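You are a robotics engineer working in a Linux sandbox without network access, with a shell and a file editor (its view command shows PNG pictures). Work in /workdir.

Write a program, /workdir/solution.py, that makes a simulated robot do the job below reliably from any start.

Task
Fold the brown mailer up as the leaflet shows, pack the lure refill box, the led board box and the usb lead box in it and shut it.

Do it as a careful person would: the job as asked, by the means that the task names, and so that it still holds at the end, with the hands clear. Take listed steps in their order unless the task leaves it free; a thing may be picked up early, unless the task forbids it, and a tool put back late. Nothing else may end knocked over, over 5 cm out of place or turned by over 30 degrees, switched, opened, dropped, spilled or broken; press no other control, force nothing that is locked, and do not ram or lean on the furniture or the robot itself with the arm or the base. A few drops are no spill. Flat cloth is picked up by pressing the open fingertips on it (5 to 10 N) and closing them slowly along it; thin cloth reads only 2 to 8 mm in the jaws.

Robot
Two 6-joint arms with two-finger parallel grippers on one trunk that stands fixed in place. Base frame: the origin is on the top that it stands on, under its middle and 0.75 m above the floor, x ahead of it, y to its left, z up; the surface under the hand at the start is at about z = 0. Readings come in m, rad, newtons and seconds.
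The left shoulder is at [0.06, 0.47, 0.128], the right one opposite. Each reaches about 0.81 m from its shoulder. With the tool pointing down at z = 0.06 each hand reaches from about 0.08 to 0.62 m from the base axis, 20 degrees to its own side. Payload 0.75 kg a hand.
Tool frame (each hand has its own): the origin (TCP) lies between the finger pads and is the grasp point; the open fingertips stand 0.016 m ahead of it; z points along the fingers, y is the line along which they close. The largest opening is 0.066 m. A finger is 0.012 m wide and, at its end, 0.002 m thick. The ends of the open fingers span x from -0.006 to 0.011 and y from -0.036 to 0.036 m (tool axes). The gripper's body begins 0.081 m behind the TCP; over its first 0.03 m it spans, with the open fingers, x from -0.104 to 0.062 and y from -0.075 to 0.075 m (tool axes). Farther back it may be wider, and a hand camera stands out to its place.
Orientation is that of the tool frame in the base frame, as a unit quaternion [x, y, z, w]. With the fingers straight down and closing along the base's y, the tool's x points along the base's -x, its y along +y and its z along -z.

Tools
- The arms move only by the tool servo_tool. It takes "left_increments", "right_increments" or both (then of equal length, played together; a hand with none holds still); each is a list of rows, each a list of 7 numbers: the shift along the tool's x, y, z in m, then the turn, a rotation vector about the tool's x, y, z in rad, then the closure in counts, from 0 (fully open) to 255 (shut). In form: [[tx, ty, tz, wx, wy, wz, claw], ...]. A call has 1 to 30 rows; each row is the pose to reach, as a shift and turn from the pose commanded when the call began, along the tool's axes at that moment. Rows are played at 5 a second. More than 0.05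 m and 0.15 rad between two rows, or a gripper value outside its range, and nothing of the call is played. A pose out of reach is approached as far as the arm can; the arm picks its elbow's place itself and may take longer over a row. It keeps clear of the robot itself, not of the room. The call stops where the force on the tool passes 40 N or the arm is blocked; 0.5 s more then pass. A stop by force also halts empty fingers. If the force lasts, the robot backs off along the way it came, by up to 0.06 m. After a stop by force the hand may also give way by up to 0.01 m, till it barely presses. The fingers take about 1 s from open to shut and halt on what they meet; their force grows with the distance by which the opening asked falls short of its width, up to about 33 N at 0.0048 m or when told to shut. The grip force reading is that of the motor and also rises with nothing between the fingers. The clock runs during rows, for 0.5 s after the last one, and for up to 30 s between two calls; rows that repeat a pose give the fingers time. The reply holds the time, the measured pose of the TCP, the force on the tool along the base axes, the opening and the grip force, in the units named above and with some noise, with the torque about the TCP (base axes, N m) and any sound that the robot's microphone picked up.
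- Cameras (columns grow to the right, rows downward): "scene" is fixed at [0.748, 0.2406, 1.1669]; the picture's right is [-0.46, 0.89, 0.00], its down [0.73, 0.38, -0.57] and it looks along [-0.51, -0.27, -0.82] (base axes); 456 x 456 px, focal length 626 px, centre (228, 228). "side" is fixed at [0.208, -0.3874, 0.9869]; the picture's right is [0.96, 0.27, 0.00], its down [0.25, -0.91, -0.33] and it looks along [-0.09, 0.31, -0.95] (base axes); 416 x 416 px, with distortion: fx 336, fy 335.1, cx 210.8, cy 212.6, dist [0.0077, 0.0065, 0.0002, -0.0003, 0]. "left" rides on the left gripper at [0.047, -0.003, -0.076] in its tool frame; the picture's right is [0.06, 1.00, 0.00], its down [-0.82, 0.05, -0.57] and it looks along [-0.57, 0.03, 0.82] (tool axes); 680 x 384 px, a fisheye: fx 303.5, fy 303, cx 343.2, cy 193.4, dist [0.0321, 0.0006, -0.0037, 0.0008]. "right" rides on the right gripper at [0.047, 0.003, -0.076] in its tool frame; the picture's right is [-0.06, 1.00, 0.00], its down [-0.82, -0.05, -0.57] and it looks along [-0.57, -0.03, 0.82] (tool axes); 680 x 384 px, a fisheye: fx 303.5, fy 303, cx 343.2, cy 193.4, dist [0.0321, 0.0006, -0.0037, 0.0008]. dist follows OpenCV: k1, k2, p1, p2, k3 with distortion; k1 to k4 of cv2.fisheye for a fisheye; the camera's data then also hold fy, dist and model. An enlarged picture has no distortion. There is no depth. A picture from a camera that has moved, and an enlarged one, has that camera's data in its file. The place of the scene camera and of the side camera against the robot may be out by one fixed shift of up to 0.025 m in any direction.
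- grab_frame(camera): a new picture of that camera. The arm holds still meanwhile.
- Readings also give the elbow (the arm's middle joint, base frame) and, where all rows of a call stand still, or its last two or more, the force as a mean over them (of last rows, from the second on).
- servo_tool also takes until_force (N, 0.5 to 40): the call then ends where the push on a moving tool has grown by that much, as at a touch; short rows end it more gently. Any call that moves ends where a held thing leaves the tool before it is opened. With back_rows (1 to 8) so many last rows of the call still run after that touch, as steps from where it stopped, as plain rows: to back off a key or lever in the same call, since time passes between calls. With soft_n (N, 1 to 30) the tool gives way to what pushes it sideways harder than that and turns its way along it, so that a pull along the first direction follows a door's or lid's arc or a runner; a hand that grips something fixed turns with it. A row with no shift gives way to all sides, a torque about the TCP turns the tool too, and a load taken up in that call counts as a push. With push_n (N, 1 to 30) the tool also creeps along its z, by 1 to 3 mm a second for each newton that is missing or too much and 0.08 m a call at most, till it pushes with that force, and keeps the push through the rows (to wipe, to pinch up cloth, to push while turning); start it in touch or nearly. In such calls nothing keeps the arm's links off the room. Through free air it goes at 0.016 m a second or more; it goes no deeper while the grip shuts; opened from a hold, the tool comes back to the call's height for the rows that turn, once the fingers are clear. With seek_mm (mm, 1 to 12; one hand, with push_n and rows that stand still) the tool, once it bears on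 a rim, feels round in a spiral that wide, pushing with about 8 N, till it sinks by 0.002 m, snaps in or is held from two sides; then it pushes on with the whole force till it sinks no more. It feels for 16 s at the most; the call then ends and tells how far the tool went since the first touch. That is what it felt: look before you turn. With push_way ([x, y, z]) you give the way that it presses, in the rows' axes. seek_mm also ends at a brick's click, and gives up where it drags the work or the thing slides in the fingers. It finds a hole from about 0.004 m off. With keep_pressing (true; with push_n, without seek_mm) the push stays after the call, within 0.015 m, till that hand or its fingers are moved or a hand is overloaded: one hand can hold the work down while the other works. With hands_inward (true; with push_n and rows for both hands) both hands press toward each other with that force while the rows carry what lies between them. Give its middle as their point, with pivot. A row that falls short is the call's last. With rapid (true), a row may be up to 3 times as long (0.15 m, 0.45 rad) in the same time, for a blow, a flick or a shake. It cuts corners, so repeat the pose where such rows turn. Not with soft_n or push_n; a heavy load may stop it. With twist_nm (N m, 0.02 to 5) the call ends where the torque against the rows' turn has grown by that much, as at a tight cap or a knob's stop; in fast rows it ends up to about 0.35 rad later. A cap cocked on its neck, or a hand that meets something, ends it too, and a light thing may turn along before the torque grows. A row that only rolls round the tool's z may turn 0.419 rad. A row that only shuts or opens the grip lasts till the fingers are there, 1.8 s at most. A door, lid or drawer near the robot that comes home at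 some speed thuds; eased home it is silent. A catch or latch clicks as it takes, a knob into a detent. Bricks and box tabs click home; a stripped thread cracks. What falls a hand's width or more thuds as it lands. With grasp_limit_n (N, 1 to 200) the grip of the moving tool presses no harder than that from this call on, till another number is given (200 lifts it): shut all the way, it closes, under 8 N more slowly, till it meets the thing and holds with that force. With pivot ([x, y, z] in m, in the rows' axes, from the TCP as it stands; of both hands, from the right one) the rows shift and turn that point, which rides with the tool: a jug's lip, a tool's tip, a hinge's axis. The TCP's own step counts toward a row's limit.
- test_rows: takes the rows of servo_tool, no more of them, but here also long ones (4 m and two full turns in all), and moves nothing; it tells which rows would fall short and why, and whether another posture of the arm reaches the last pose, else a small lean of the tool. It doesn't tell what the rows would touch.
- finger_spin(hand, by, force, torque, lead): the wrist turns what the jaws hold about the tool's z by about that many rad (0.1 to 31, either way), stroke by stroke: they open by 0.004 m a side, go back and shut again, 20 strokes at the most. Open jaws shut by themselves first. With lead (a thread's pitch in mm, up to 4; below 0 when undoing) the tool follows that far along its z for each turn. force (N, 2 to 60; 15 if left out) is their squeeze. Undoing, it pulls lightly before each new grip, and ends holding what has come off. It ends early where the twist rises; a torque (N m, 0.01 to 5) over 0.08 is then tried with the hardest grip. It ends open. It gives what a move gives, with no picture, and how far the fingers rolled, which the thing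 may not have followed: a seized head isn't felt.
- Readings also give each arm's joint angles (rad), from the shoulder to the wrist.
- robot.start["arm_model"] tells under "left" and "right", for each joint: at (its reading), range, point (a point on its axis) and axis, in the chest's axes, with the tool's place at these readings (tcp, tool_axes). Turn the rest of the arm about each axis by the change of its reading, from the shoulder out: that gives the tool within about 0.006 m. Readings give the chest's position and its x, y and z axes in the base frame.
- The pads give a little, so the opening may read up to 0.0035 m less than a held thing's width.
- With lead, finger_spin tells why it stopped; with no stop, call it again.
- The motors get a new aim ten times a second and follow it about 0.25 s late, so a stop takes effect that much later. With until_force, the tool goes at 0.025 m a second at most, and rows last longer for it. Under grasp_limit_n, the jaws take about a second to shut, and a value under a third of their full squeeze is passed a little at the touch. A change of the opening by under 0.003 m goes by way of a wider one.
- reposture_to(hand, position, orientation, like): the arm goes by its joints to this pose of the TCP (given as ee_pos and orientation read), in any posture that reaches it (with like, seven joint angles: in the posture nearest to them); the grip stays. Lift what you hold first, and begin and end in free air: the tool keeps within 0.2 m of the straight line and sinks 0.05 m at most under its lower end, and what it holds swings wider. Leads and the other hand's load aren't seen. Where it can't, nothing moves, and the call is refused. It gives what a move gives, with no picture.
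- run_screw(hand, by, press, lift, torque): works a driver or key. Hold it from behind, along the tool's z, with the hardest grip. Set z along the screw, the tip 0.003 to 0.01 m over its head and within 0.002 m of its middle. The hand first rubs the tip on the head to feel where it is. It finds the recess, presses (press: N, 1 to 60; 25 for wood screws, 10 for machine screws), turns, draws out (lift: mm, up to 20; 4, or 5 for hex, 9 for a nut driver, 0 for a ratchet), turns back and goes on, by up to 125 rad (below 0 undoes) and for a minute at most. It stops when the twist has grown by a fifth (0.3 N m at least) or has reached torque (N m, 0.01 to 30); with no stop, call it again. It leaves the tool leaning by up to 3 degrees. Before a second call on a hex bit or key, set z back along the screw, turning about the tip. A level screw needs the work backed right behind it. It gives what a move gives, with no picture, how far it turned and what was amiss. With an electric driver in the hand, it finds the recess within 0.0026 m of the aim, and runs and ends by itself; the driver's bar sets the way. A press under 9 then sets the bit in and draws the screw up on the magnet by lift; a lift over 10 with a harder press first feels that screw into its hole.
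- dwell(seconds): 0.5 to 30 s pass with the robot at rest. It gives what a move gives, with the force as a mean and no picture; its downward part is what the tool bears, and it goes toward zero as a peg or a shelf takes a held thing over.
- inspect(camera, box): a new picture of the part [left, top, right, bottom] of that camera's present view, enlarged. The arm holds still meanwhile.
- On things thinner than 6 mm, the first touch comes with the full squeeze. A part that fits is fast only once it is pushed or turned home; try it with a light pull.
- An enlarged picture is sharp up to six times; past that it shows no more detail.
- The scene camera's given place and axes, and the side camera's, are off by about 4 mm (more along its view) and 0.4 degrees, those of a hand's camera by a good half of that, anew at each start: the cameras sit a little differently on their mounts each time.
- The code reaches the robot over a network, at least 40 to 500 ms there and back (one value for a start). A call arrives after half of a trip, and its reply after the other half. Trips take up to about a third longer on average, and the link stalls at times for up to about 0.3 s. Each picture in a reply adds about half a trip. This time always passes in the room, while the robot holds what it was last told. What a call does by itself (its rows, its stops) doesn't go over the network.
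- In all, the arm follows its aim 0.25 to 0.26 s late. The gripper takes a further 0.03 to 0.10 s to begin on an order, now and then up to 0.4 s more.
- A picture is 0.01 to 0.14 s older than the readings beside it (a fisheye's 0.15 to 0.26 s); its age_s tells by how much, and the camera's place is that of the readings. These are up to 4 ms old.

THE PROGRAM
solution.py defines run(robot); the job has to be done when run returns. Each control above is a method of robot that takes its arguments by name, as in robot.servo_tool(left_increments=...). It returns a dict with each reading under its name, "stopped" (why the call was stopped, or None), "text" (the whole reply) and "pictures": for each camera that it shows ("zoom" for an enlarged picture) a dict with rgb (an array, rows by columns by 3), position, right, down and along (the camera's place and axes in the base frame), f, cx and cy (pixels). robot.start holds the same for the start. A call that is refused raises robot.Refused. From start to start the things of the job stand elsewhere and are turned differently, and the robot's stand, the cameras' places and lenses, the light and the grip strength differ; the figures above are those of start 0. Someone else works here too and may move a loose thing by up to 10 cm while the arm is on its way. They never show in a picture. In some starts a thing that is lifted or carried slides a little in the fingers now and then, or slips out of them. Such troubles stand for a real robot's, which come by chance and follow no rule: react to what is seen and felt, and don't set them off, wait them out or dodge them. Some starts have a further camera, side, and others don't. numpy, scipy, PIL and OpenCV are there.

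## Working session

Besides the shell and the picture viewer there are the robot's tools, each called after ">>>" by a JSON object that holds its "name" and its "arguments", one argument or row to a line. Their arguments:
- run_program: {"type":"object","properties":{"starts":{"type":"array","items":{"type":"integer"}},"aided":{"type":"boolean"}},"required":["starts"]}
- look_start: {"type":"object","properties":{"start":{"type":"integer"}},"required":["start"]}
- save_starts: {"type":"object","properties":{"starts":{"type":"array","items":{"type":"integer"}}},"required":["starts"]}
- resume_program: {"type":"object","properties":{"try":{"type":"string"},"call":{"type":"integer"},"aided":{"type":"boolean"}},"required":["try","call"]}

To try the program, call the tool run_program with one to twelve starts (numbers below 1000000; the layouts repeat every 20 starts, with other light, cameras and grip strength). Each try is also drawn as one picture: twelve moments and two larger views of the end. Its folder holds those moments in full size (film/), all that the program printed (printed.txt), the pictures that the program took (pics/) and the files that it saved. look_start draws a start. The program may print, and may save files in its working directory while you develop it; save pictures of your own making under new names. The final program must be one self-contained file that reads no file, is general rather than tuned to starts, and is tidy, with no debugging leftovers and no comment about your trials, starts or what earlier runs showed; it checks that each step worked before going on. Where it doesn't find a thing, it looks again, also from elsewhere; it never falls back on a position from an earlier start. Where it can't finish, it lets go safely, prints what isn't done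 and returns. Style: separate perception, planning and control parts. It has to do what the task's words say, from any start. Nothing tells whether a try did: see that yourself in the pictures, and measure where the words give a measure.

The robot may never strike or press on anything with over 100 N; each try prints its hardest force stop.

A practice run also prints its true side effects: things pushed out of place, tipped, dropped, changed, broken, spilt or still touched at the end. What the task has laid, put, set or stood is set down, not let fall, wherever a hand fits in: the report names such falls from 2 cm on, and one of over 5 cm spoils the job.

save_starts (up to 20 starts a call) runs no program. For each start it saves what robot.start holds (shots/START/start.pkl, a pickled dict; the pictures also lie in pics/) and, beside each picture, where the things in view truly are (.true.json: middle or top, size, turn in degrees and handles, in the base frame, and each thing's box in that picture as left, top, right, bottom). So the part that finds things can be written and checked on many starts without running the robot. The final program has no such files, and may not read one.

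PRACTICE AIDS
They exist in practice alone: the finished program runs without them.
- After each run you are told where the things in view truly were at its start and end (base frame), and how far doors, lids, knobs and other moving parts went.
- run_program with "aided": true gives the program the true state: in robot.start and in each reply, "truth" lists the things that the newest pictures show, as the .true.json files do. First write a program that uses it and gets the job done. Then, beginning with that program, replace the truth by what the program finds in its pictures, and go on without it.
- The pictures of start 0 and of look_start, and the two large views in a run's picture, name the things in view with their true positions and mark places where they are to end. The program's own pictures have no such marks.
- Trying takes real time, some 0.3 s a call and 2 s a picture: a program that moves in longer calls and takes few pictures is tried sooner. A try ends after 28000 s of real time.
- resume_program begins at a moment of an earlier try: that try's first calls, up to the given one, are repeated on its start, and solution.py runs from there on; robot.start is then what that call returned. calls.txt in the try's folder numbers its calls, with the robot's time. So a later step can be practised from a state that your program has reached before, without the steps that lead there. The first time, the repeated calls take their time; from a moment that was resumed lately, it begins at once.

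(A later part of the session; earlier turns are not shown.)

```bash
cd /workdir && cat src/h_job.py && cat src/e_umoves.py
```

```text
# ======================================================================================
# The job
# ======================================================================================

COMFORTABLE = 2.0


class Job(Bench):
    """Plans each move, plays it, and looks whether it worked."""

    def __init__(self, robot):
        super().__init__(robot)
        self.agenda, self.setbacks, self.legs = Agenda(), 0, {}

    def prepare(self, moves):
        """One of the moves and a plan for it; only where nothing else will do, it may brush the lid."""
        for brush in (0, 10, 25):
            if found := self.arrange(moves, brush):
                return found
        raise Trouble(f"the arms cannot get at the mailer to {moves[0]}")

    def arrange(self, moves, brush):
        """The same, or None; where all moves are awkward or impossible, the mailer is slid first."""
        for slid in range(6):
            best, steps = None, []
            for move in moves:
                steps.append(move.step(Shape(self.mailer.folds, brush=brush)).varied(self.rng, 0.3 * min(self.setbacks, 3)))
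                plan = steps[-1].choose(self.chains, self.room, self.mailer.place)
                if plan and plan.cost < COMFORTABLE + 0.5 * slid:
                    return move, plan
                if plan and (best is None or plan.cost < best[1].cost):
                    best = move, plan
            if slid == 5:
                break
            slides = Slides(self.shape, self.mailer.place, self.chains, self.room, self.rng)
            way = next(filter(None, (slides.toward(step, best[1].cost - 0.4 if best else np.inf) for step in steps)), None)
            if way is None:
                break
            self.slide(*way)
        return best

    def hover(self, *choices):
        """Bring the hands to where their strokes begin and look; tells whether the mailer is still as planned for."""
        planned = self.mailer
        goals = {choice.side: (choice.joints[0], choice.strokes.openings[0]) for choice in choices}
        self.park(*(SHOULDERS.keys() - goals.keys()))
        if not self.travel(goals, (25,)):
            self.park(*goals)
            if not self.travel(goals):
                self.observe()
                return False
        eyes = [OTHER[side] if self.arms[side].loaded else side for side in goals]
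        if not self.glance(eyes) and not self.glance([*eyes, *self.fixed]):
            self.observe()
            if planned.offset(self.mailer) > 12 or not self.travel(goals):
                return False
        return planned.offset(self.mailer) < 12

    def play(self, choice, *legs, stride=9.0, **options):
        keys = choice.keys(self.place_for(choice.side), *legs)
        if keys:
            self.legs[choice.side] = legs[-1]
        return not keys or self.driver.follow(choice.side, keys, stride, **options)

    def bear(self, choice, leg):
        """Where a hand that presses down has met the card higher or lower than believed, let it press anew from there."""
        arm = self.arms[choice.side]
        for _ in range(3 if arm.push[2] < -8 else 0):
            height = apply(arm.tool, TIP * Z)[2] - apply(arm.chain.tool(arm.wanted), TIP * Z)[2]
            if abs(height) < 2.5 or height < 0 and np.linalg.norm(arm.force) > 25:
                break
            self.slips[choice.side] = self.slips.get(choice.side, 0) - (height - np.sign(height)) * Z
            if not self.driver.follow(choice.side, choice.keys(self.place_for(choice.side), leg)[-1:], hold=1):
                return False
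        return True

    def take(self, choice):
        """From hovering to the first touch and the grip; a pinch has to feel the card."""
        arm, limit = self.arms[choice.side], choice.strokes.grip[0]
        if not self.play(choice, "hover", "near", hold=1):
            return False
        if limit < 200:
            gripped = self.play(choice, "set") and self.bear(choice, "set") and self.play(choice, "grip", hold=1, grasp_limit_n=limit)
        else:
            gripped = self.play(choice, "set", "grip", hold=1, grasp_limit_n=limit) and self.bear(choice, "grip")
        return gripped and (arm.grip != CARD or 0.3 < arm.opening < 8)

    def let_go(self, choice):
        if not self.play(choice, "back", "open", "leave") and not self.play(choice, "open", "leave"):
            self.back_off(choice.side, choice.strokes.openings[-1])

    def slide(self, grip, places):
        """Take hold of the mailer and slide it through the places."""
        if not self.hover(grip):
            return
        arm = self.arms[grip.side]
        if self.take(grip):
            keys = [grip.keys(pose(p=Z) @ place, "grip")[0] for place in places]
            self.driver.follow(grip.side, keys, 16)
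            reached = places[np.argmin([np.abs(difference(key.tool, arm.tool)) @ vec(1, 1, 1, 100, 100, 100) for key in keys])]
            self.mailer = self.mailer.moved(reached)
            self.seen = self.seen.moved(blend(reached, places[0], 0.4 * arm.push.any()))
        self.let_go(grip)
        self.check([grip.side], "front")

    def check(self, sides, crease):
        if not self.glance([*sides, "scene"], crease):
            self.observe(crease)

    def latch(self, work):
        """Squeeze a rolled wall and work it up and down till its tabs are heard to click home."""
        for attempt in range(3):
            if attempt:
                self.play(work, "ease", hold=1)
            self.play(work, "clamp", hold=3)
            self.play(work, "latch", hold=1)
            if self.driver.heard.count("click") >= 2:
                return

    def stroke(self, work, hold):
        """Play a stroke, with the other hand holding the mailer if need be; tells whether nothing stopped it."""
        def holder(leg, **options):
            return hold is None or self.play(hold, leg, **options)

        strokes = work.strokes
        if not ((hold is None or self.take(hold)) and holder("rock", stride=6, hold=2) and self.take(work)
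                and holder("down", stride=6) and holder("shift") and self.play(work, "raise")
                and self.play(work, "fold", stride=strokes.stride, hold=2 + 5 * min(strokes.wait, 1), grasp_limit_n=strokes.grip[1])):
            return False
        if work.keys(self.mailer.place, "finish"):
            self.let_go(hold)
            self.mailer, self.seen = (Mailer(self.mailer.place, shape.folds) for shape in (strokes.shape_after("fold"), strokes.left_at("fold")))
            hold = self.park(hold.side)
            if not self.play(work, "finish", stride=6, hold=3):
                return False
            self.latch(work)
        if strokes.wait > 1:
            self.robot.dwell(seconds=strokes.wait - 1)
        self.let_go(work)
        if hold:
            self.let_go(hold)
        return True

    def carry_out(self, moves):
        """Make one of the moves and measure what came of it; gives the move."""
        for _ in range(5):
            move, (_, work, hold) = self.prepare(moves)
            choices = [work] if hold is None else [hold, work]
            self.setbacks += 1
            if not self.hover(*choices):
                continue
            self.driver.heard, self.legs[work.side], before = "", "hover", self.mailer.folds[move.crease]
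            if self.stroke(work, hold):
                after = work.strokes.shape_after("leave")
                for arm in self.arms.values():
                    arm.boldness = 1.0
            else:
                after = work.strokes.left_at(self.legs[work.side])
                for choice in choices[::-1]:
                    self.back_off(choice.side, max(self.arms[choice.side].opening, choice.strokes.openings[-1]))
            self.agenda.note(move, self.driver.heard)
            self.firm = latched(self.agenda.clicked)
            self.mailer = Mailer(self.mailer.place, after.folds).folded(self.firm)
            self.check([choice.side for choice in choices], move.crease)
            if abs(self.mailer.folds[move.crease] - before) > rad(5):
                self.setbacks = 0
            return move
        raise Trouble("the hands cannot get to the mailer")

    def work_off(self, due):
        """Make moves till none is due."""
        while moves := due(self.shape):
            if self.agenda.tries[moves[0].name] >= 18:
                raise Trouble(f"it does not work to {moves[0]}")
            self.carry_out(moves)

    # ---- Packing ----

    def fetch(self, parcel, pick, planned):
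        """Look at the box once more from above and lift it; gives where it stood, or None if it is not in the hand."""
        side, arm = pick.side, self.arms[pick.side]
        self.park(OTHER[side])
        if not self.travel({side: (pick.joints[0], OPEN)}):
            return None
        found = find_parcel([self.shoot(side)], parcel, planned, 24, self.support)
        place = min((found.place, found.place @ planar(0, 0, np.pi)), key=lambda place: np.abs(place - planned).sum())
        if found.score < SPOTTED or joint_room(arm.chain.joints(pick.keys(place, "set")[0].tool)) < -0.05:
            return None
        self.driver.follow(side, pick.keys(place, "hover", "near"), hold=1)
        if self.driver.follow(side, pick.keys(place, "set"), 8, hold=1):
            self.driver.follow(side, pick.keys(place, "grip"), hold=3, grasp_limit_n=pick.strokes.grip[0])
            arm.loaded = bool(abs(arm.opening + 1.5 - parcel.size[0]) < 8)
        if not arm.loaded:
            self.back_off(side, OPEN)
            return None
        self.driver.follow(side, pick.keys(place, "leave"))
        return place

    def set_down(self, side, down, opened):
        self.driver.follow(side, down, 8, hold=1)
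        self.arms[side].loaded = False
        self.driver.follow(side, opened, 14)

    def put_back(self, pick, place):
        if self.travel({pick.side: (pick.joints[0], OPEN)}):
            self.set_down(pick.side, pick.keys(place, "grip"), pick.keys(place, "set") + pick.keys(place, "hover"))

    def stow(self, step):
        """Carry the box that is in the hand to the mailer and set it down in it; tells whether that could be done."""
        for _ in range(3):
            plan = step.choose(self.chains, self.room, self.mailer.place)
            if plan and self.hover(plan.work):
                put, place = plan.work, self.mailer.place
                self.set_down(put.side, put.keys(place, "hover", "near", "set"), put.keys(place, "open", "leave"))
                return True
        return False

    def shows(self, side, parcel, near):
        """Whether this hand's camera shows the box close to a pose, in the mailer."""
        found = find_parcel([self.shoot(side)], parcel, near, 32, self.support)
        return found.score > 0.7 * SPOTTED and self.is_inside(found.place)

    def pack(self, parcel):
        """Put a box into the mailer, on top of those that are there."""
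        near = self.room.board
        for _ in range(6):
            near = self.locate(parcel, near)
            if self.is_inside(near):
                break
            pick, near, step = packing(self.shape, parcel, self.level, near, self.chains, self.room)
            self.prepare([Move(("pack", parcel.name), None, lambda shape: step)])
            try:
                place = self.fetch(parcel, pick, near)
                if place is None:
                    continue
                if not self.stow(step):
                    self.put_back(pick, place)
                    continue
                near = self.mailer.place
                if self.shows(pick.side, parcel, near):
                    break
            except Slipped:
                near = self.arms[pick.side].tool
                self.back_off(pick.side, OPEN)
        else:
            raise Trouble(f"the {parcel.name} cannot be packed")
        self.level += parcel.size[2]

    # ---- The whole ----

    def raise_walls(self):
        self.work_off(self.agenda.walls)

    def shut(self):
        """Shut the lid, and see that it stays so with the hands clear."""
        for _ in range(4):
            self.work_off(self.agenda.lid)
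            self.park(*SHOULDERS)
            self.robot.dwell(seconds=5)
            self.observe("lid")
            if not self.agenda.lid(self.shape):
                return
        raise Trouble("the lid does not stay shut")

    def stand_down(self):
        """Set down what a hand still carries, open both hands and draw them up."""
        for side, arm in self.arms.items():
            with contextlib.suppress(Trouble, self.robot.Refused):
                if arm.loaded:
                    tool = arm.tool
                    low = nudged(tool, vec(0, 0, self.support(tool[None])[0] + 5 - apply(tool, TIP * Z)[2], 0, 0, 0))
                    self.set_down(side, [Key(low, arm.grip, squeeze=OPEN)], [Key(low, OPEN), Key(tool, OPEN)])
                if self.room and not self.is_parked(side):
                    self.back_off(side, OPEN)
        if self.room:
            with contextlib.suppress(Trouble, self.robot.Refused):
                self.park(*SHOULDERS)


def run(robot):
    job = Job(robot)
    steps = [("find the things", job.survey), ("fold up the mailer's walls", job.raise_walls),
             *((f"pack the {parcel.name}", functools.partial(job.pack, parcel)) for parcel in PARCELS),
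             ("shut the mailer", job.shut)]
    for attempt in range(4):
        try:
            if attempt and steps[0][1] != job.survey:
                job.observe()
            while steps:
                steps[0][1]()
                del steps[0]
        except (Trouble, robot.Refused) as trouble:
            print(f"Held up: {trouble}.")
            job.stand_down()
        else:
            return print("The mailer is folded up, packed and shut.")
    print(f"Not done: {'; '.join(name for name, _ in steps)}.")


# ---- What is to be done next, by the leaflet's order ----

EARS = [(ear, s) for ear in ("back ear", "front ear") for s in SIDES]
WINGS = [("wing", s) for s in SIDES]


class Move(namedtuple("Move", "name crease step")):
    """name is a verb and its object; step makes a Step for a shape."""

    def __str__(self):
        verb, thing = self.name
        return f"{verb} the {thing if isinstance(thing, str) else ('left ', 'right ')[thing[1] > 0] + thing[0]}"


def front_holds(shape, places, course):
    return pinches(shape, "front", places, course, range(-48, 49, 12))


def rocking(shape, s, degrees):
    """The course on which a hand that holds the front wall tilts the mailer, so that a finger can go in under side s."""
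    return [("rock", shape.rocked(s, degrees), NO_FORCE), ("down", shape, NO_FORCE)]


def prying_front(shape, tries):
    return Step(pries(shape, *[(2, 9, 4), (1.3, 8, 3), (2.8, 10, 5), (1.7, 11, 6), (0.5, 7, 4), (3.5, 9, 2)][tries % 6]))


def lifting_front(shape, tries):
    """The fingers keep off the front wall's notch."""
    return Step(scissors(shape, "front", (-62, -30, 30, 62), *((45, 25) if shape.degrees("front") > 32 else (52, 16))))


def overfolding_front(shape, tries):
    return Step(cracks(shape, "front", (-45, 0, 45), min(154 + 5 * tries, 164)))


def lifting_back(shape, tries, s):
    """Raise back wall and lid together by a wing's far corner, where the back wall's crease is the first to give."""
    level = shape.but({"tipped": 0})
    lifted = level.but({"back": max(shape.degrees("back") + 8, 24)})
    holds = then_straddle(front_holds(shape, (-60, -30, 30, 60), rocking(level, s, 12)), level, 18)
    holds.costs += np.abs(holds.ways.along + s * 60) / 150
    angle = max(86, lifted.degrees("back") + 10)
    return Step(pushes(level, "back", angle, ["lid", *WINGS], {0: (72, s * 90)}, (46, 52), 3, lifted, push=11), holds)


def overfolding_back(shape, tries, s):
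    """The fingers take the lid by a wing and then move onto the back wall, so that the lid's own crease holds."""
    spots = {65: (72, s * 95), 110: (22, s * 62), 138: (-9, s * 55)}
    holds = presses(shape, (-158, -146, 146, 158), [0], 14, (20, 30, 40), opening=60)
    holds.costs += np.abs(holds.ways.x - s * 100) / 500
    return Step(pushes(shape, "back", min(148 + 4 * tries, 160), ["lid", *WINGS], spots, (38, 48, 58, 68), 10, push=9), holds)


def hooks_wing(strokes, shape, s):
    """From 0 to 1, how near each push on a back ear comes to getting behind the lid's wing, which leans in with the wall."""
    wing = card_points(shape.but({"back": 108}).frames)[CARD_PANELS == NAMES.index(("wing", s))]
    behind = np.vstack([wing[::2] + depth * Y for depth in range(0, 90, 15)])
    square = np.argmin([abs(phase.shape.degrees(("back ear", s)) - 85) + 90 * (phase.leg != "fold") for phase in strokes.phases])
    return ramp(vec(*(hand_distances(tool, 0, behind).min() for tool in strokes.poses[square])), 0, -13) ** 2


def folding_ear(shape, tries, name):
    """Fold an ear so far that it rests square; one that stands out would bar the side wall's way."""
    ear, s = name
    if ear == "front ear":
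        strokes = clasps(shape, name, min(165 + 4 * tries, 172), (43, 36), FRONT_Y - 25, (45, 60, 75, 90), 1, 8 + 5 * (tries % 3), 80)
    else:
        spots = {0: (40, -s * (BACK_Y + 30)), 120: (42, -s * (BACK_Y + 24))}
        strokes = pushes(shape, name, min(163 + 4 * tries, 171), [name], spots, (44, 51, 58), 1, follows=(0.3, 0.45, 0.6), gives=12)
        strokes.costs += 1.5 * hooks_wing(strokes, shape, s)
    holds = presses(shape, -s * vec(0, 45, 125, 150), (-20, 0, 20), 19, opening=62)
    holds.costs += np.abs(holds.ways.x) / 250
    return Step(strokes, holds)


def unfolding_wing(shape, tries, s):
    """A wing that has been bent in too early would bar the side wall's way."""
    wing = ("wing", s)
    course = [("fold", led, NO_FORCE) for led in shape.toward({wing: max(-14 - 8 * tries, -35)}, 5)[1:]]
    strokes = pinches(shape, wing, -s * (LID_Y + vec(55, 80)), [*course, ("back", shape.but({wing: 0}), NO_FORCE)], range(-75, 76, 15))
    return Step(strokes, presses(shape, -s * vec(0, 45, 125, 150), (-20, 0, 20), 19, opening=62))


def righting_back(shape, tries, s):
    """The side wall's top strip can only cap the ears of walls that stand upright."""
    strokes = pushes(shape, "back", 98, ["lid", *WINGS], {0: (72, s * 95)}, (20, 38, 56), rest=84)
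    return Step(strokes, presses(shape, (-120, -45, 45, 120), [-20], 16))


def rolling(shape, tries, s):
    """The front wall is held upright meanwhile, or its ear would prop up the top strip."""
    inner, places = ("inner", s), s * vec(30, 45, 60)
    course = [("down", shape.but({"front": 90}), -8 * Z)]
    if shape.at(inner, PANELS[inner].length, 0)[2] > 32:
        return Step(rolls(shape, s), front_holds(shape, places, course))
    lifted = shape.but({("outer", s): 14, ("top", s): 6, inner: 6})
    return Step(rolls(shape, s, lifted), front_holds(shape, places, rocking(shape, s, 11 if is_rolled(shape, -s) else 8.5) + course))


def seating(shape, tries, s):
    """Press the rolled wall's tabs into their slots, with the fingertips across its top."""
    strokes = presses(shape, [s * 88], (-8, -16), 18 + 3 * tries, (0, 12, 24), level=WALL + CARD, opening=44, leg="fold")
    strokes.costs += np.where(np.abs(strokes.tools[:, 0, 1, 1]) > 0.99, 0, np.inf)
    return Step(strokes)


def folding_wing(shape, tries, s):
    holds = front_holds(shape, (-60, -46, 46, 60), [("down", shape.but({"front": 90}), -8 * Z)])
    return Step(clasps(shape, ("wing", s), min(160 + 5 * tries, 170), (40, 40), LID_Y + 50, (0, 15, 30, 45), 10), holds)


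def folding_tuck(shape, tries):
    """The flap is folded only so far that it springs back against the front wall, which keeps the lid shut."""
    angle = 90 + 10 * tries
    course = [("fold", led, NO_FORCE) for led in shape.toward({"tuck": angle}, 7)[1:]]
    course += [("back", led, NO_FORCE) for led in shape.but({"tuck": angle}).toward({"tuck": settled(angle)}, 4)[1:]]
    holds = presses(shape, (-89, 89), (0, 18), 14, (36, 48, 60), level=WALL + CARD)
    return Step(pinches(shape, "tuck", (-40, 0, 40), course, range(-60, 61, 15)), holds)


def closing(shape, tries):
    return Step(closes(shape, min(5 * tries, 10)), backstops(shape) if lid_angle(shape) < TUCKED else None)


def packing(shape, parcel, level, place, chains, room):
    """The most comfortable way to lift the box at this place, that place (which may be turned about), and the step to stow it."""
    trial = stows(shape, parcel, level, GRASPS)
    strokes = picks(parcel, GRASPS[[trial.sound(i) for i in range(len(GRASPS))]])
    options = [(pick, turned) for turned in (place, place @ planar(0, 0, np.pi))
               for chain in chains.values() for pick in Step.playable(strokes, chain, turned)]
    for pick, turned in sorted(options, key=lambda option: option[0].cost):
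        chain = chains[pick.side]
        if room.arm_gap(chain, chain.joints(pose(p=35 * Z) @ turned @ strokes.tools[pick.index]), OPEN).min() > 0:
            return pick, turned, Stowing(stows(shape, parcel, level, strokes.ways[[pick.index]]), pick.side, place)
    raise Trouble(f"the {parcel.name} is out of reach")


def bend(shape, s):
    return shape.degrees(("top", s)) + shape.degrees(("inner", s))


def is_rolled(shape, s):
    return shape.degrees(("outer", s)) > 80 and bend(shape, s) > 165


def latched(sides):
    """The angles of the creases that are fixed once the tabs of these sides are in their slots."""
    angles = {"front ear": 90, "back ear": 90, "outer": 90, "top": 80, "inner": 99.5}
    return {(part, s): rad(angle) for part, angle in angles.items() for s in sides}


class Agenda:
    """Tells which moves are due for a shape. A crease that has been tried is let off with a little less each time."""

    def __init__(self):
        self.tries, self.clicked = Counter(), set()

    def note(self, move, sounds):
        """Take note of a move that has been made, and of what was heard meanwhile."""
        self.tries[move.name] += 1
        if move.name[0] == "roll":
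            self.tries["seat", ("top", move.crease[1])] = 0
        if move.name[0] in ("roll", "seat") and "click" in sounds:
            self.clicked.add(move.crease[1])

    def short(self, shape, crease, name, degrees, leeway=1.5):
        return shape.degrees(crease) < degrees - leeway * self.tries[name, crease]

    def move(self, name, crease, step, *more):
        return Move((name, crease), crease, lambda shape: step(shape, self.tries[name, crease], *more))

    def walls(self, shape):
        """The moves of which one is due for the four walls to stand; none when they do."""
        short, move = functools.partial(self.short, shape), self.move
        if all(shape.degrees(ear) < 45 for ear in EARS):
            if shape.degrees("front") < 6:
                return [move("pry up", "front", prying_front)]
            if shape.degrees("back") < 3 and short("front", "lift", 58):
                return [move("lift", "front", lifting_front)]
            if shape.degrees("back") < 3 and short("front", "overfold", 84, 14):
                return [move("overfold", "front", overfolding_front)]
            if shape.degrees("back") < 20 or shape.folds.get("tipped"):
                return [move("lift", "back", lifting_back, s) for s in SIDES]
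            if short("back", "overfold", 90, 7):
                return [move("overfold", "back", overfolding_back, s) for s in SIDES]
        open_sides = [s for s in SIDES if not is_rolled(shape, s)]
        for s in set(SIDES) - set(open_sides) - self.clicked:
            if self.tries["seat", ("top", s)] < 2:
                return [move("seat", ("top", s), seating, s)]
        loose = [ear for ear in EARS if ear[1] in open_sides and short(ear, "fold", 81)]
        if loose:
            return [move("fold", ear, folding_ear, ear) for ear in loose if ear[0] == "back ear" or ("back ear", ear[1]) not in loose]
        bent = [s for s in open_sides if shape.degrees(("wing", s)) > 18 + 12 * self.tries["unfold", ("wing", s)]]
        if bent:
            return [move("unfold", ("wing", s), unfolding_wing, s) for s in bent]
        if len(open_sides) == 2 and short("back", "right", 83, 3):
            return [move("right", "back", righting_back, s) for s in SIDES]
        return [move("roll", ("inner", s), rolling, s) for s in open_sides]

    def lid(self, shape):
        """The moves of which one is due for the lid to be shut with wings and flap inside; none when it is."""
        if lid_angle(shape) >= 86:
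            return []
        if lid_angle(shape) < 35:
            loose = [wing for wing in WINGS if self.short(shape, wing, "fold", 88)]
            if loose:
                return [self.move("fold", wing, folding_wing, wing[1]) for wing in loose]
            if self.short(shape, "tuck", "fold", 30):
                return [self.move("fold", "tuck", folding_tuck)]
        return [self.move("close", "lid", closing)]
```

```bash
cd /workdir && cat src/f_control.py && cat src/g_bench.py && cat sm lg
```

```text
# ======================================================================================
# Control
# ======================================================================================

class Slipped(Trouble):
    """What a hand carried has left it."""


Row = namedtuple("Row", "q opening force squeeze", defaults=(NO_FORCE, 0.0))


class Servo:
    """One soft arm: turns wanted joint angles into commands that allow for sag, friction and a push."""

    FRICTION = vec(4, 14, 8.5, 4, 4.5, 4.5) * 1e-3
    STIFFNESS = vec(100, 265, 227, 30, 37, 20) * 1e3
    SAG = vec(0, 42, 28, 40, 30, 0) * 1e-6

    def __init__(self, side, reading):
        self.side, self.chain = side, Chain(side)
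        self.asked, self.loaded, self.boldness, self.adrift = OPEN, False, 1.0, False
        self.read(reading)
        self.command = pose(np.diag([-1.0, 1, -1]), self.read_pose[:3, 3])
        self.bias, self.slack, self.friction = np.zeros(6), np.zeros(6), self.FRICTION.copy()
        self.aim, self.grip, self.push, self.squeeze = self.read_q, OPEN, NO_FORCE, 0.0

    def read(self, reading):
        side = self.side
        self.read_pose = pose(Rotation.from_quat(reading[side + "_orientation"]).as_matrix(),
                              1000 * np.array(reading[side + "_ee_pos"]))
        self.read_q = self.joints_for(self.read_pose)
        self.adrift |= np.abs(self.posture(self.read_q) - reading[side + "_joint angles"]).max() > 1
        self.opening = 1000 * reading[side + "_opening"]
        self.force = np.array(reading.get(side + "_mean force", reading[side + "_force"]))

    def posture(self, q):
        """Joint angles as the robot counts them."""
        mirror = -np.sign(SHOULDERS[self.side][1])
        return np.insert(q * vec(mirror, 1, 1, mirror, 1, mirror), 2, 0)

    def joints_for(self, read_pose):
        return solve_joints(inverse(self.chain.nominal) @ read_pose)

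    @property
    def q(self):
        return self.read_q + self.chain.zeros

    @property
    def tool(self):
        return self.chain.tool(self.q)

    @property
    def wanted(self):
        """The true joint angles that the last row asked for."""
        return self.aim + self.chain.zeros

    @property
    def row(self):
        return Row(self.wanted, self.grip, self.push, self.squeeze)

    def halt(self):
        """Take note that the robot has dropped the command for the pose at that moment, from which the arm may have sunk since."""
        self.adrift |= np.linalg.norm(difference(self.command, self.read_pose)[:3]) > 2.5
        self.command, self.aim, self.push = self.read_pose, self.read_q, NO_FORCE
        self.take_up_slack()

    def fall_short(self):
        """Take note that the robot has put a command of its own in place of the last, which can only be guessed."""
        self.command = self.chain.nominal @ links(self.read_q + self.droop(self.read_q)[0])[0]
        self.aim, self.push, self.adrift = self.read_q, NO_FORCE, True

    def droop(self, q, force=NO_FORCE):
        """How far the command must lead the joints to carry the hand, and how far to push with this force."""
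        T, elbow, wrist, hinges = links(q)
        origins = np.array([0 * elbow, 0 * elbow, elbow, wrist, wrist, wrist])
        weight = np.cross(hinges, apply(T, -120 * Z) - origins)[:, 2]
        return self.SAG * weight + self.bias, np.cross(hinges, apply(T, TIP * Z) - origins) @ force / self.STIFFNESS

    def commands(self, rows, rapid=False):
        """The rows with the pose to command for each; rows are repeated where one step would be too long.

        A joint's friction opposes its motion or, while it stands, any change of the push.
        """
        out, before, pushed, last = [], self.aim if self.push.any() else self.read_q, self.push, self.command
        for row in rows:
            q = row.q - self.chain.zeros
            sag, strain = self.droop(q, self.boldness * row.force)
            self.slack = np.clip(self.slack + (q - before + 0.4 * self.droop(q, row.force - pushed)[1]) / 0.0015, -1, 1)
            T = self.chain.nominal @ links(q + sag + strain + self.friction * self.slack)[0]
            step = difference(last, T)
            count = int(max(np.linalg.norm(step[:3]) / 47, np.linalg.norm(step[3:]) / 0.143) / (3 if rapid else 1)) + 1
            out += [(row, nudged(last, step * (i + 1) / count)) for i in range(count)]
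            before, pushed, last = q, row.force, T
        return out

    def closure(self, row):
        """The gripper's count for a row. Small changes are left out, as the jaws would open to make them."""
        asked = 0 if self.loaded else float(np.clip(row.opening - row.squeeze, 0, OPEN))
        if abs(asked - self.asked) > 3.5 or asked in (0, OPEN):
            self.asked = asked
        return 255 * (1 - self.asked / OPEN)

    def lead(self):
        return wrap(self.joints_for(self.command) - self.read_q) - self.droop(self.read_q)[0]

    def learn(self, q_before):
        """After a move through free air, bring sag and friction nearer to what the joints did."""
        miss = (self.lead() - self.friction * self.slack) * (np.abs(self.slack) > 0.99)
        miss = np.clip(miss, -0.01, 0.01) * (np.abs(self.read_q - q_before) > 0.002)
        self.bias += 0.35 * miss
        self.friction = np.clip(self.friction + 0.2 * miss * self.slack, 0.5 * self.FRICTION, 1.6 * self.FRICTION)
        self.take_up_slack()

    def take_up_slack(self):
        self.slack = np.clip(self.lead() / self.friction, -1, 1)


class Driver:
    """Plays paths on the robot and keeps its latest readings."""

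    def __init__(self, robot):
        self.robot = robot
        self.arms = {side: Servo(side, robot.start) for side in SHOULDERS}
        self.heard = ""

    def note(self, reply):
        for arm in self.arms.values():
            arm.read(reply)
        return reply

    def play(self, side, rows, free=False, **options):
        """Play the rows; tells whether the arm got through all of them."""
        arm = self.arms[side]
        commands = arm.commands(rows, options.get("rapid"))
        for part in np.array_split(np.arange(len(commands)), -(-len(commands) // 30)):
            (chunk, poses), q_before = zip(*(commands[i] for i in part)), arm.read_q
            steps = [inverse(arm.command) @ T for T in poses]
            increments = [[*(T[:3, 3] / 1000).tolist(), *rotvec(T).tolist(), arm.closure(row)] for T, row in zip(steps, chunk)]
            reply = self.note(self.robot.servo_tool(**{side + "_increments": increments}, **options))
            self.heard += reply["text"]
            arm.command, arm.aim = poses[-1], chunk[-1].q - arm.chain.zeros
            arm.grip, arm.push, arm.squeeze = chunk[-1][1:]
            other_row, parted = self.arms[OTHER[side]].row, re.search(r"row (\d+).*left the tool", reply["text"])
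            for pressing in self.arms.values():
                if re.search(pressing.side + " hand.*passed its limit", reply["text"]):
                    pressing.boldness = max(0.7 * pressing.boldness, 0.4)
            cut_short = reply["stopped"] or "out of reach" in reply["text"]
            if reply["stopped"]:
                for halted in self.arms.values():
                    halted.halt()
            elif cut_short:
                arm.fall_short()
            if arm.loaded and (parted or arm.opening < 25):
                arm.loaded = False
                raise Slipped(f"a box has slipped out of the {side} hand")
            if parted:
                # Card that merely shifts between the fingers ends a call too.
                rest = [row for row, _ in commands[part[0] + int(parted[1]):]]
                if other_row.force.any():
                    self.play(OTHER[side], [other_row])
                return not rest or self.play(side, rest, **options)
            if cut_short:
                return False
        if free and not arm.adrift:
            arm.learn(q_before)
        return True

    def anchor(self, side):
        """In free air, give an arm whose command is only guessed that command as an absolute pose, in the usual posture."""
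        arm = self.arms[side]
        q = np.clip(arm.joints_for(arm.command), JOINT_LOW - 0.08, JOINT_HIGH + 0.04)
        while wrist_radius(q) < 60:
            q[1] += 0.05
        T = arm.chain.nominal @ links(q)[0]
        with contextlib.suppress(self.robot.Refused):
            reply = self.robot.reposture_to(hand=side, position=(T[:3, 3] / 1000).tolist(), like=arm.posture(q).tolist(),
                                            orientation=Rotation.from_matrix(T[:3, :3]).as_quat().tolist())
            arm.command, arm.adrift = T, False
            self.note(reply)
            arm.aim = arm.read_q
            arm.take_up_slack()

    def swing(self, side, waypoints, opening):
        """Move through free air, straight in joint space from waypoint to waypoint; an empty hand hurries between them."""
        arm, path = self.arms[side], []
        if arm.adrift:
            self.anchor(side)
        for ends in zip([arm.wanted, *waypoints], waypoints):
            leg = joint_path(ends, 40, 0.13)[1:]
            path += [q for i, q in enumerate(leg) if arm.loaded or i % 2 == 0 or i >= len(leg) - 2 or q[4] < 0.7]
        rows = [Row(q, now) for q, now in zip(path, openings_along(path, arm.grip, opening))]
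        return self.play(side, rows, free=True, rapid=not arm.loaded)

    def follow(self, side, keys, stride=12.0, hold=0, **options):
        """Move the tool in straight lines through the keys."""
        arm = self.arms[side]
        keys = dense([Key(arm.chain.tool(arm.wanted), arm.grip, arm.push, arm.squeeze), *keys], stride, 0.1)[1:]
        rows = [Row(arm.chain.joints(key.tool), *key[1:]) for key in keys]
        return self.play(side, rows + rows[-1:] * hold, **options)


RAISED = vec(0, -0.6, 1.6, 0, 2.05, 0)
CREDIBLE, SPOTTED = 0.7, 0.5


class Bench:
    """Moves the arms about safely and looks at things; holds what is known of the scene.

    mailer is the mailer as it should be now, and seen as it was last measured; level is how high it is filled.
    firm holds the angles of the creases that latched tabs keep as they are.
    """

    def __init__(self, robot):
        self.robot, self.driver = robot, Driver(robot)
        self.arms = self.driver.arms
        self.calibration, self.room, self.mailer, self.seen = Calibration(), None, None, None
        self.firsts = {name: View(picture, name, self.arms[name].read_q if name in SHOULDERS else None)
                       for name, picture in robot.start["pictures"].items()}
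        self.fixed = [name for name in self.firsts if name not in SHOULDERS]
        self.first_hands = [arm.tool[:3, 3] for arm in self.arms.values()]
        self.level, self.firm, self.slips = CARD, {}, {}
        self.rng = np.random.default_rng(1)

    @property
    def chains(self):
        return {side: arm.chain for side, arm in self.arms.items()}

    @property
    def shape(self):
        return Shape(self.mailer.folds)

    @property
    def card(self):
        return card_points(self.mailer.frames())

    def place_for(self, side):
        """Where an arm has to take the mailer to be, by what its own camera showed last."""
        return pose(p=-self.slips.get(side, np.zeros(3))) @ self.mailer.place

    # ---- Travelling ----

    def surroundings(self, side, other_at=None):
        other = self.arms[OTHER[side]]
        q, opening = other_at or (other.q, other.opening)
        return Surroundings(self.arms[side].chain, self.room, self.card, Body(other.chain, q[None], opening))

    def routes(self, goals, order, clearance):
        """Waypoints for the arms if they go to their goals (posture and opening) in this order, or None."""
        ways = {}
        for side in order:
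            arm, (goal, opening) = self.arms[side], goals[side]
            around = self.surroundings(side, goals[OTHER[side]] if ways else None)
            if len(order) > 1 and not ways and Body(arm.chain, goal[None], opening).gaps(around.other)[0] < 70:
                return None
            ways[side] = around.route(arm.wanted, goal, (arm.grip, opening), clearance + 22 * arm.loaded, self.rng)
            if ways[side] is None:
                return None
        return ways

    def travel(self, goals, clearances=(25, 8)):
        """Bring one arm or both to their goals; tells whether there was a way."""
        options = itertools.product(clearances, itertools.permutations(goals))
        ways = next(filter(None, (self.routes(goals, order, clearance) for clearance, order in options)), None)
        for side, waypoints in (ways or {}).items():
            if not self.driver.swing(side, waypoints, goals[side][1]):
                self.back_off(side)
                return False
        return ways is not None

    def back_off(self, side, opening=None):
        """Draw a hand back along its fingers and a little up."""
        arm = self.arms[side]
        tool, opening = arm.tool, arm.opening if opening is None else opening
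        drawn = nudged(tool, vec(*(10 * Z - 45 * tool[:3, 2]), 0, 0, 0))
        self.driver.follow(side, [Key(tool, opening), Key(drawn if joint_room(arm.chain.joints(drawn)) > -0.1 else tool, opening)])

    def parked(self, side):
        """The arm drawn up high, out of the scene camera's way and with its own camera toward the mailer."""
        chain, middle = self.arms[side].chain, self.mailer.place[:3, 3]
        way, swerves = middle - SHOULDERS[side], vec(0, -0.5, 0.5, -1, 1)
        q = RAISED + np.outer(np.clip(np.arctan2(way[1], way[0]) + swerves, -2.1, 2.1), np.eye(6)[0])
        way = middle - chain.tool(q)[:, :3, 3]
        q[:, 5] = wrap(q[:, 0] - np.arctan2(way[:, 1], way[:, 0]))
        eye = self.calibration.camera(self.firsts["scene"])[:3, 3]
        balls = np.concatenate([chain.spheres(q), (chain.tool(q) @ vec((0, 0, -40, 1), (0, 0, -120, 1)).T)[:, :3].swapaxes(1, 2)], 1) - eye
        misses = np.linalg.norm(np.cross(balls[:, :, None], unit(self.card[::25] - eye)), axis=-1)
        return q[np.argmin(np.mean(misses.min(1) < 75, 1) + 0.06 * np.abs(swerves))]

    def is_parked(self, side):
        arm = self.arms[side]
        return np.abs(arm.wanted - self.parked(side)).max() < 0.3 and arm.grip == OPEN

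    def park(self, *sides):
        for _ in range(3):
            goals = {side: (self.parked(side), OPEN) for side in sides if not self.is_parked(side)}
            if not goals or self.travel(goals):
                return
            for side in goals:
                self.back_off(side)
        raise Trouble("an arm finds no way out")

    # ---- Looking ----

    def pixels(self, source, points):
        """Where the points would now lie in a camera's whole picture, and that picture's size."""
        whole = self.firsts[source]
        camera = whole.pose
        if source in SHOULDERS:
            camera = self.arms[source].tool @ inverse(Chain(source).tool(whole.read_q)) @ whole.read_pose
        return whole.project(points, camera), vec(*whole.size)

    def shoot(self, source, points=None):
        """A view from a camera; enlarged round the points, if any are given and they leave room for that."""
        pixels, size = self.pixels(source, np.zeros((1, 3)) if points is None else points)
        low, high = pixels.min(0), pixels.max(0)
        half = max(0.56 * (high - low).max(), 40)
        if points is None or half > 0.55 * size.min():
            picture = self.robot.grab_frame(camera=source)["pictures"][source]
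        else:
            half = min(half, size.min() / 2)
            middle = np.clip((low + high) / 2, half, size - half)
            box = [int(v) for v in (*(middle - half), *(middle + half))]
            picture = self.robot.inspect(camera=source, box=box)["pictures"]["zoom"]
        view = View(picture, source, self.arms[source].read_q if source in SHOULDERS else None)
        view.pose = self.calibration.camera(view)
        view.hide_robot([(arm.chain, arm.q, arm.opening, arm.loaded) for arm in self.arms.values()], source)
        return view

    def glance(self, sources, *creases):
        """Measure the mailer with these cameras as the arms stand; tells whether it and the creases were made out."""
        sight = measure([self.shoot(source, self.card) for source in sources], self.mailer, self.seen, self.firm)
        needed = CREDIBLE + (0.09 if creases else -0.1 * (self.mailer.offset(sight.mailer) < 6))
        if sight.share < needed or sight.doubtful(creases):
            return False
        self.mailer, self.seen, self.slips = sight.mailer, sight.mailer, sight.slips
        return True

    def make_out(self, views):
        """The best fit to the views: of the mailer as expected or as it was before, on its floor or tipped, there or moved far."""
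        def guesses():
            shapes = [self.mailer] if self.mailer is self.seen else [self.mailer, self.seen.folded(self.firm)]
            shapes += [shape.folded({"tipped": not shape.folds.get("tipped")}) for shape in shapes if 0 < shape.folds["back"] < rad(65)]
            yield self.mailer, self.seen
            yield from ((shape, shape) for shape in shapes if shape.folds.get("tipped") != self.mailer.folds.get("tipped"))
            for shape in shapes if best.share < 0.7 else ():
                found = relocate(views, shape)
                yield found, self.seen.moved(found.place) if shape is self.mailer else found
            yield best.mailer, best.mailer

        best = None
        for guess in guesses():
            best = max(filter(None, (best, measure(views, *guess, self.firm))), key=lambda sight: sight.share)
            if best.share >= 0.85:
                break
        return best

    def observe(self, *creases):
        """Measure the mailer with the arms out of the way, and from elsewhere till the creases are certain."""
        self.park(*SHOULDERS)
        views = [self.shoot(source, self.card) for source in ("scene", *SHOULDERS)]
        for attempt in range(5):
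            sight = self.make_out(views)
            if sight.share >= CREDIBLE:
                self.mailer = sight.mailer
                if not sight.doubtful(creases) or attempt >= 2:
                    self.seen, self.slips = self.mailer, {}
                    return
            points = self.card[CARD_PANELS == NAMES.index((sight.doubtful(creases) or ["floor"])[0])]
            views.append(self.peer(points, [view.pose[:3, 3] for view in views], self.card))
        raise Trouble("the mailer cannot be made out")

    def peer(self, points, eyes, framed):
        """A hand camera's view of the points, from a free place that shows them and is far from the eyes used so far."""
        options = []
        for side, chain in self.chains.items():
            q = viewpoints(chain, points.mean(0), (260, 380), (0, 60), 300, self.rng)[:25]
            for posture in q[self.surroundings(side).gaps(q, OPEN) > 50] if len(q) else ():
                eye = apply(chain.tool(posture), CAMERA_AT)
                shown = np.mean(first_hit(self.mailer.frames(), eye, points)[1] > 0.98)
                options.append((shown * min(cdist([eye], eyes).min(), 250), side, posture))
        for _, side, posture in sorted(options, key=lambda option: -option[0])[:4]:
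            if self.travel({side: (posture, OPEN)}, (25,)):
                view = self.shoot(side, framed)
                self.park(side)
                return view
        raise Trouble("no hand can get a better look")

    def is_inside(self, places):
        return box_gap(apply(inverse(self.mailer.place), places[..., :3, 3])[..., :2], vec(OUTER_X, BACK_Y)) < 0

    def support(self, places):
        """The height of what a small box would stand on at these places."""
        on_board = box_gap(apply(inverse(self.room.board), places[..., :3, 3])[..., :2], BOARD_SIZE[:2] / 2) < 0
        return np.where(self.is_inside(places), self.level, BOARD_SIZE[2] * on_board)

    def locate(self, parcel, near):
        """The place of a small box; the search widens round a pose, with ever more views."""
        region = near[:3, 3] * vec(1, 1, 0) + rim_spots(vec(130, 130), 0, 20, 3)
        views = [self.shoot(source, region) for source in self.fixed]
        for attempt, reach in enumerate((130, 200, 200, 300, 300)):
            if attempt == 1:
                self.park(*SHOULDERS)
                views = [self.shoot(source) for source in self.firsts]
            elif attempt:
                views.append(self.peer(region, [view.pose[:3, 3] for view in views], None))
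            found = find_parcel(views, parcel, near, reach, self.support)
            if found.score > SPOTTED:
                return found.place
        raise Trouble(f"the {parcel.name} is not to be found")

    # ---- Getting to know the scene ----

    def survey(self):
        """Draw the arms up, find blank, board and leaflet, and calibrate arms and cameras against the blank."""
        for side, arm in self.arms.items():
            self.driver.swing(side, [np.append(arm.q[0], RAISED[1:])], OPEN)
        for _ in range(3):
            views = [self.shoot(source) for source in self.fixed]
            self.mailer = self.seen = Mailer(self.search(views, find_blank, "the mailer's blank"))
            for side in SHOULDERS:
                self.driver.swing(side, [self.parked(side)], OPEN)
                views.append(self.shoot(side))
            self.furnish(views)
            if self.calibrate():
                for view in views:
                    view.pose = self.calibration.camera(view)
                return self.furnish(views)
        raise Trouble("the cameras cannot be calibrated against the blank")

    def search(self, views, finder, what):
        """The place of a thing; while the views don't show it, the raised hands look round and add more."""
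        for waist, side in [*itertools.product((0, 0.9, -0.9, 1.9, -1.9), SHOULDERS), (None, None)]:
            found = finder(views)
            if found.score > (0.6 if side else 0.4):
                return found.place
            if side:
                inward = -np.sign(SHOULDERS[side][1])
                self.driver.swing(side, [np.append(np.clip(inward + waist, -2.15, 2.15), RAISED[1:])], OPEN)
                views.append(self.shoot(side))
        raise Trouble(f"{what} is not to be found")

    def furnish(self, views):
        board = self.search(views, functools.partial(find_board, blank=self.mailer), "the board")
        leaflet = self.search(views, functools.partial(find_leaflet, blank=self.mailer), "the leaflet")
        self.room = Room(self.mailer.place, board, leaflet, self.first_hands)

    def calibrate(self):
        """Look at the flat blank from many postures; tells whether all went well and the blank lay still."""
        def use(view):
            self.calibration.sight(view, self.mailer)
            self.mailer = self.seen = self.calibration.solve(self.mailer)
            for name, arm in self.arms.items():
                arm.chain = Chain(name, self.calibration.errors[name])

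        self.calibration = Calibration()
        for source in self.fixed:
            use(self.shoot(source, self.card))
        for side, arm in self.arms.items():
            visited = []
            while self.calibration.count(side) < 7 and len(visited) < self.calibration.count(side) + 5:
                visited.append(self.fresh_viewpoint(side, visited))
                if self.travel({side: (visited[-1], OPEN)}, (25,)):
                    use(self.shoot(side))
            self.park(side)
        before = self.mailer
        return min(map(self.calibration.count, SHOULDERS)) == 7 and self.glance(self.fixed) and before.offset(self.mailer) < 5

    def fresh_viewpoint(self, side, visited):
        """A free posture that shows the blank and differs most from the visited ones."""
        chain, around = self.arms[side].chain, self.surroundings(side)
        targets = apply(self.mailer.place, self.rng.uniform((-70, -20, 0), (70, 110, 0), (3000, 3)))
        farthest = 300 if visited else 380
        q = viewpoints(chain, targets, (farthest - 110, farthest), (0, 55), len(targets), self.rng)
        scale = vec(3, 2, 2, 1.5, 1.5, 0.7)
        novelty = cdist(q * scale, np.array(visited) * scale).min(1) if visited else -np.abs(q - self.parked(side)).sum(1)
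        for candidate in q[np.argsort(-np.minimum(novelty, 2.2) - 0.2 * self.rng.random(len(q)))]:
            if around.gaps(candidate[None], OPEN)[0] > 55:
                return candidate
        raise Trouble(f"the {side} hand cannot get a look at the blank")
#!/bin/bash
grep -E "^ plan|^ slide|TEXT|FAILED|^Held|^Not done|^KeyError|no travel|STOPPED|^==|Error$X" runs/$1_start$2/out.txt | sed -E 's/^== .*call ([0-9]+) (t=[0-9]+) [^|]*\|([^|]*)\| \[([-0-9]*), ([-0-9]*), [0-9]*\](.*)$/ =\1 \2\3@\4,\5\6/; s/\(the readings.*//; s/; the commanded.*//; s/ t0$//; s/\?//g; s/stopped in row ([0-9]+) \((.)[a-z]* hand\): the force on the tool passed its limit at/r\1 \2 F/; s/stopped in row.*left the tool/parted/; s/ err \[0. 0. 0.\].*//; s/[a-z]{3}=//g; s/ [0-9]+s$//; s/no travel.*/NT/' | tr -d "'()" | paste -sd' ' | sed 's/ plan /\n/g; s/ slide/\n slide/g; s/  */ /g' | cut -c1-${W:-260}
#!/bin/bash
# lg RUN START [from-pattern]
grep -v "^  File\|^    [a-z~^]* *[~^]\|^    [a-rt-z]\|^    self\|^Traceback" runs/$1_start$2/out.txt | sed -n "/${3:-.}/,\$p" | cut -c1-${W:-170}
```

```bash
cd /workdir && W=260 ./sm 057 26; echo; W=260 ./sm 057 33
```

```text
pry up, front 0.27 R:-103,-20,-1 =12 t=26 FW=15 @101,-183 50 
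lift, front 1.18 R:30,-32,-1 =21 t=40 FW=22 @103,-184 50 
lift, front 1.19 R:30,-32,-1 TEXT 27 [parted =36 t=61 FW=46 @103,-184 50 
lift, front 1.29 R:62,-16,-1 TEXT 42 [r12 r F 40 N [42] fold STOPPED r tip [-59.3 -57.6 4.4] TEXT 43 [r5 r F 40 N =50 t=81 FW=65 @104,-177 51 
overfold, front 0.02 R:-45,0,-1 =59 t=110 FW=81 @101,-173 51 
 slide R:40,0,-1 [ 98.1 -173. 50.6] -> [ 238.1 -73. -169.4] 15 
lift, back 0.97 R:135,46,315,0,0 L:60,-12,-1 =86 t=176 BW=43 FW=81 @231,-67 -171 
 slide R:40,0,1 [ 228.7 -67.1 -170.8] -> [ 248.7 -207.1 -60.8] 14 
overfold, back 1.54 L:120,68,225,0.25,0 R:x=158,y=0,0,40,0 Held up: the mailer cannot be made out. Held up: the mailer cannot be made out. Held up: the mailer cannot be made out. Held up: the mailer cannot be made out. Not done: fold up the mailers walls; pack


 slide R:x=-40,y=20,0,0,120 [ 66.3 -229.7 17.9] -> [ 66.3 -209.7 17.9] 2 TEXT 7 [r4 r F 45 N [7] set+grip STOPPED r tip [-40.1 20.4 1.8] 
 slide R:x=-40,y=20,0,0,120 [ 65.3 -230.1 17.9] -> [ 65.3 -210.1 17.9] 2 
pry up, front 0.51 R:-103,-20,-1 =28 t=43 FW=15 @76,-212 16 
lift, front 1.48 R:-62,-16,-1 =37 t=55 FW=27 @77,-211 16 
lift, front 1.46 R:-62,-16,-1 TEXT 43 [parted TEXT 44 [parted =48 t=71 FW=46 @78,-208 14 
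lift, front 1.65 R:-30,-16,-1 =58 t=88 FW=68 @82,-206 14 
overfold, front 1.01 R:-45,-16,-1 TEXT 63 [r15 r F 40 N [63] fold STOPPED r tip [ 47.2 -36. 11.7] =66 t=109 FW=73 @80,-175 17 
 slide R:40,0,-1 [ 73.3 -177.3 17. ] -> [ 153.3 -117.3 -163. ] 21 
lift, back 0.98 R:135,52,270,0,0 L:60,0,-1 =102 t=183 BW=40 FW=73 @156,-116 -165 
 slide R:40,0,1 [ 147.6 -117.9 -164.9] -> [ 267.6 -197.9 -54.9] 14 
overfold, back 1.54 L:120,68,270,0.5,0 R:x=158,y=0,0,40,0 TEXT 121 [heard: thud, thud] Held up: the mailer cannot be made out. Held up: the mailer cannot be made out. Held up: the mailer cannot be made out. Held up: the mailer cannot be made out. Not done: fol
```

```bash
cd /workdir && W=200 ./lg 057 26 "lift', 'back" | tail -60; cat runs/057_start26/calls.txt | tail -5
```

```text
 plan ('lift', 'back') 0.97 R:azi=135,lea=46,rol=315,fol=0,ris=0 L:alo=60,asi=-12,fli=-1 2s
   anchor 70 left [ 0.  -0.2 -0.2]
  [73] glance sh0.83 mv [-0.6  0.8 -0. ]
[75] set+grip l tip [-59.9 -65.5  41.2] err [-1.1 -1.9 -3.5] F [-0. -1. -1.] op 2.1
[76] rock l tip [-48.1 -64.8  96.5] err [ 0.1 -1.  -9.4] F [-0.  1. -3.] op 2.1
[78] down l tip [-55.9 -65.9  41.5] err [ 2.8 -2.2 -3.2] F [ 2. -2.  8.] op 2.3
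[79] shift l tip [-56.2 -30.8   2. ] err [ 2.2 -1.8 -2.9] F [-1.  4. 28.] op 66.1
[80] fold r tip [-82.1  51.  142. ] err [  7.2 -23.3   6.9] F [ 5.  4. -1.] op 0.0
  [86] glance sh0.83 mv [ 7.6 -7.6 -0.8] BW~1
== FW=82 BW=44 call 86 t=176 cpu=14 @15:05:27 | BW=43 FW=81 | [231, -67, 2] -171 t0
 slide R:alo=40,asi=0,fli=1 [ 228.7  -67.1 -170.8] -> [ 248.7 -207.1  -60.8] 14
  [89] glance sh0.78 mv [-1.8 -1.9 -0.5]
[91] set+grip r tip [-41.9 -62.6  41.4] err [-0.   0.1 -1.8] F [ 4.  6. -0.] op 2.1
  [95] glance sh0.82 mv [ 4.7  1.2 -0.7] FW~1
 plan ('overfold', 'back') 1.54 L:azi=120,lea=68,rol=225,fol=0.25,ris=0 R:x=158,y=0,azi=0,lea=40,rol=0 4s
  [99] glance sh0.86 mv [ 1.6 -1.3 -0.1]
[101] set+grip r tip [166.8  -5.1  -6.9] err [  7.3  -4.5 -11.8] F [1. 1. 2.] op 59.9
[107] fold l tip [-66.4  -5.2  12.4] err [-12.2 -17.9 -22.1] F [-6.  1.  1.] op 0.0
  [113] NO sh0.05 mv [-3.6  1.5  0.6] FW~90 BW~8 TF~90 LFE~90
  [133] seen sh0.02 mv [-129.3 -115.7  -32.1] FW~90 BW~90 L~90 TF~90
Held up: the mailer cannot be made out.
  [151] seen sh0.04 mv [-129.8   24.4   24.3] FW~90 BW~90 TF~90 LFE~90
Held up: the mailer cannot be made out.
  [169] seen sh0.02 mv [-121.2 -123.1  -31.3] FW~90 BW~90 L~90 TF~90
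Held up: the mailer cannot be made out.
  [187] seen sh0.01 mv [-132.7 -107.   -13.6] FW~90 BW~90 L~90 TF~90
Held up: the mailer cannot be made out.
Not done: fold up the mailer's walls; pack the lure refill box; pack the led board box; pack the usb lead box; shut the mailer.
    snap 188 | BW=38? FW=49? | [316, -389, -710] -135 t42
== END FW=80 BW=80 call 188 t=503 cpu=156 @15:15:54 | BW=38? FW=49? | [316, -389, -710] -135 t42
184 487.0 s servo_tool
185 499.4 s servo_tool
186 499.7 s grab_frame
187 502.8 s servo_tool
188 503.1 s inspect
```

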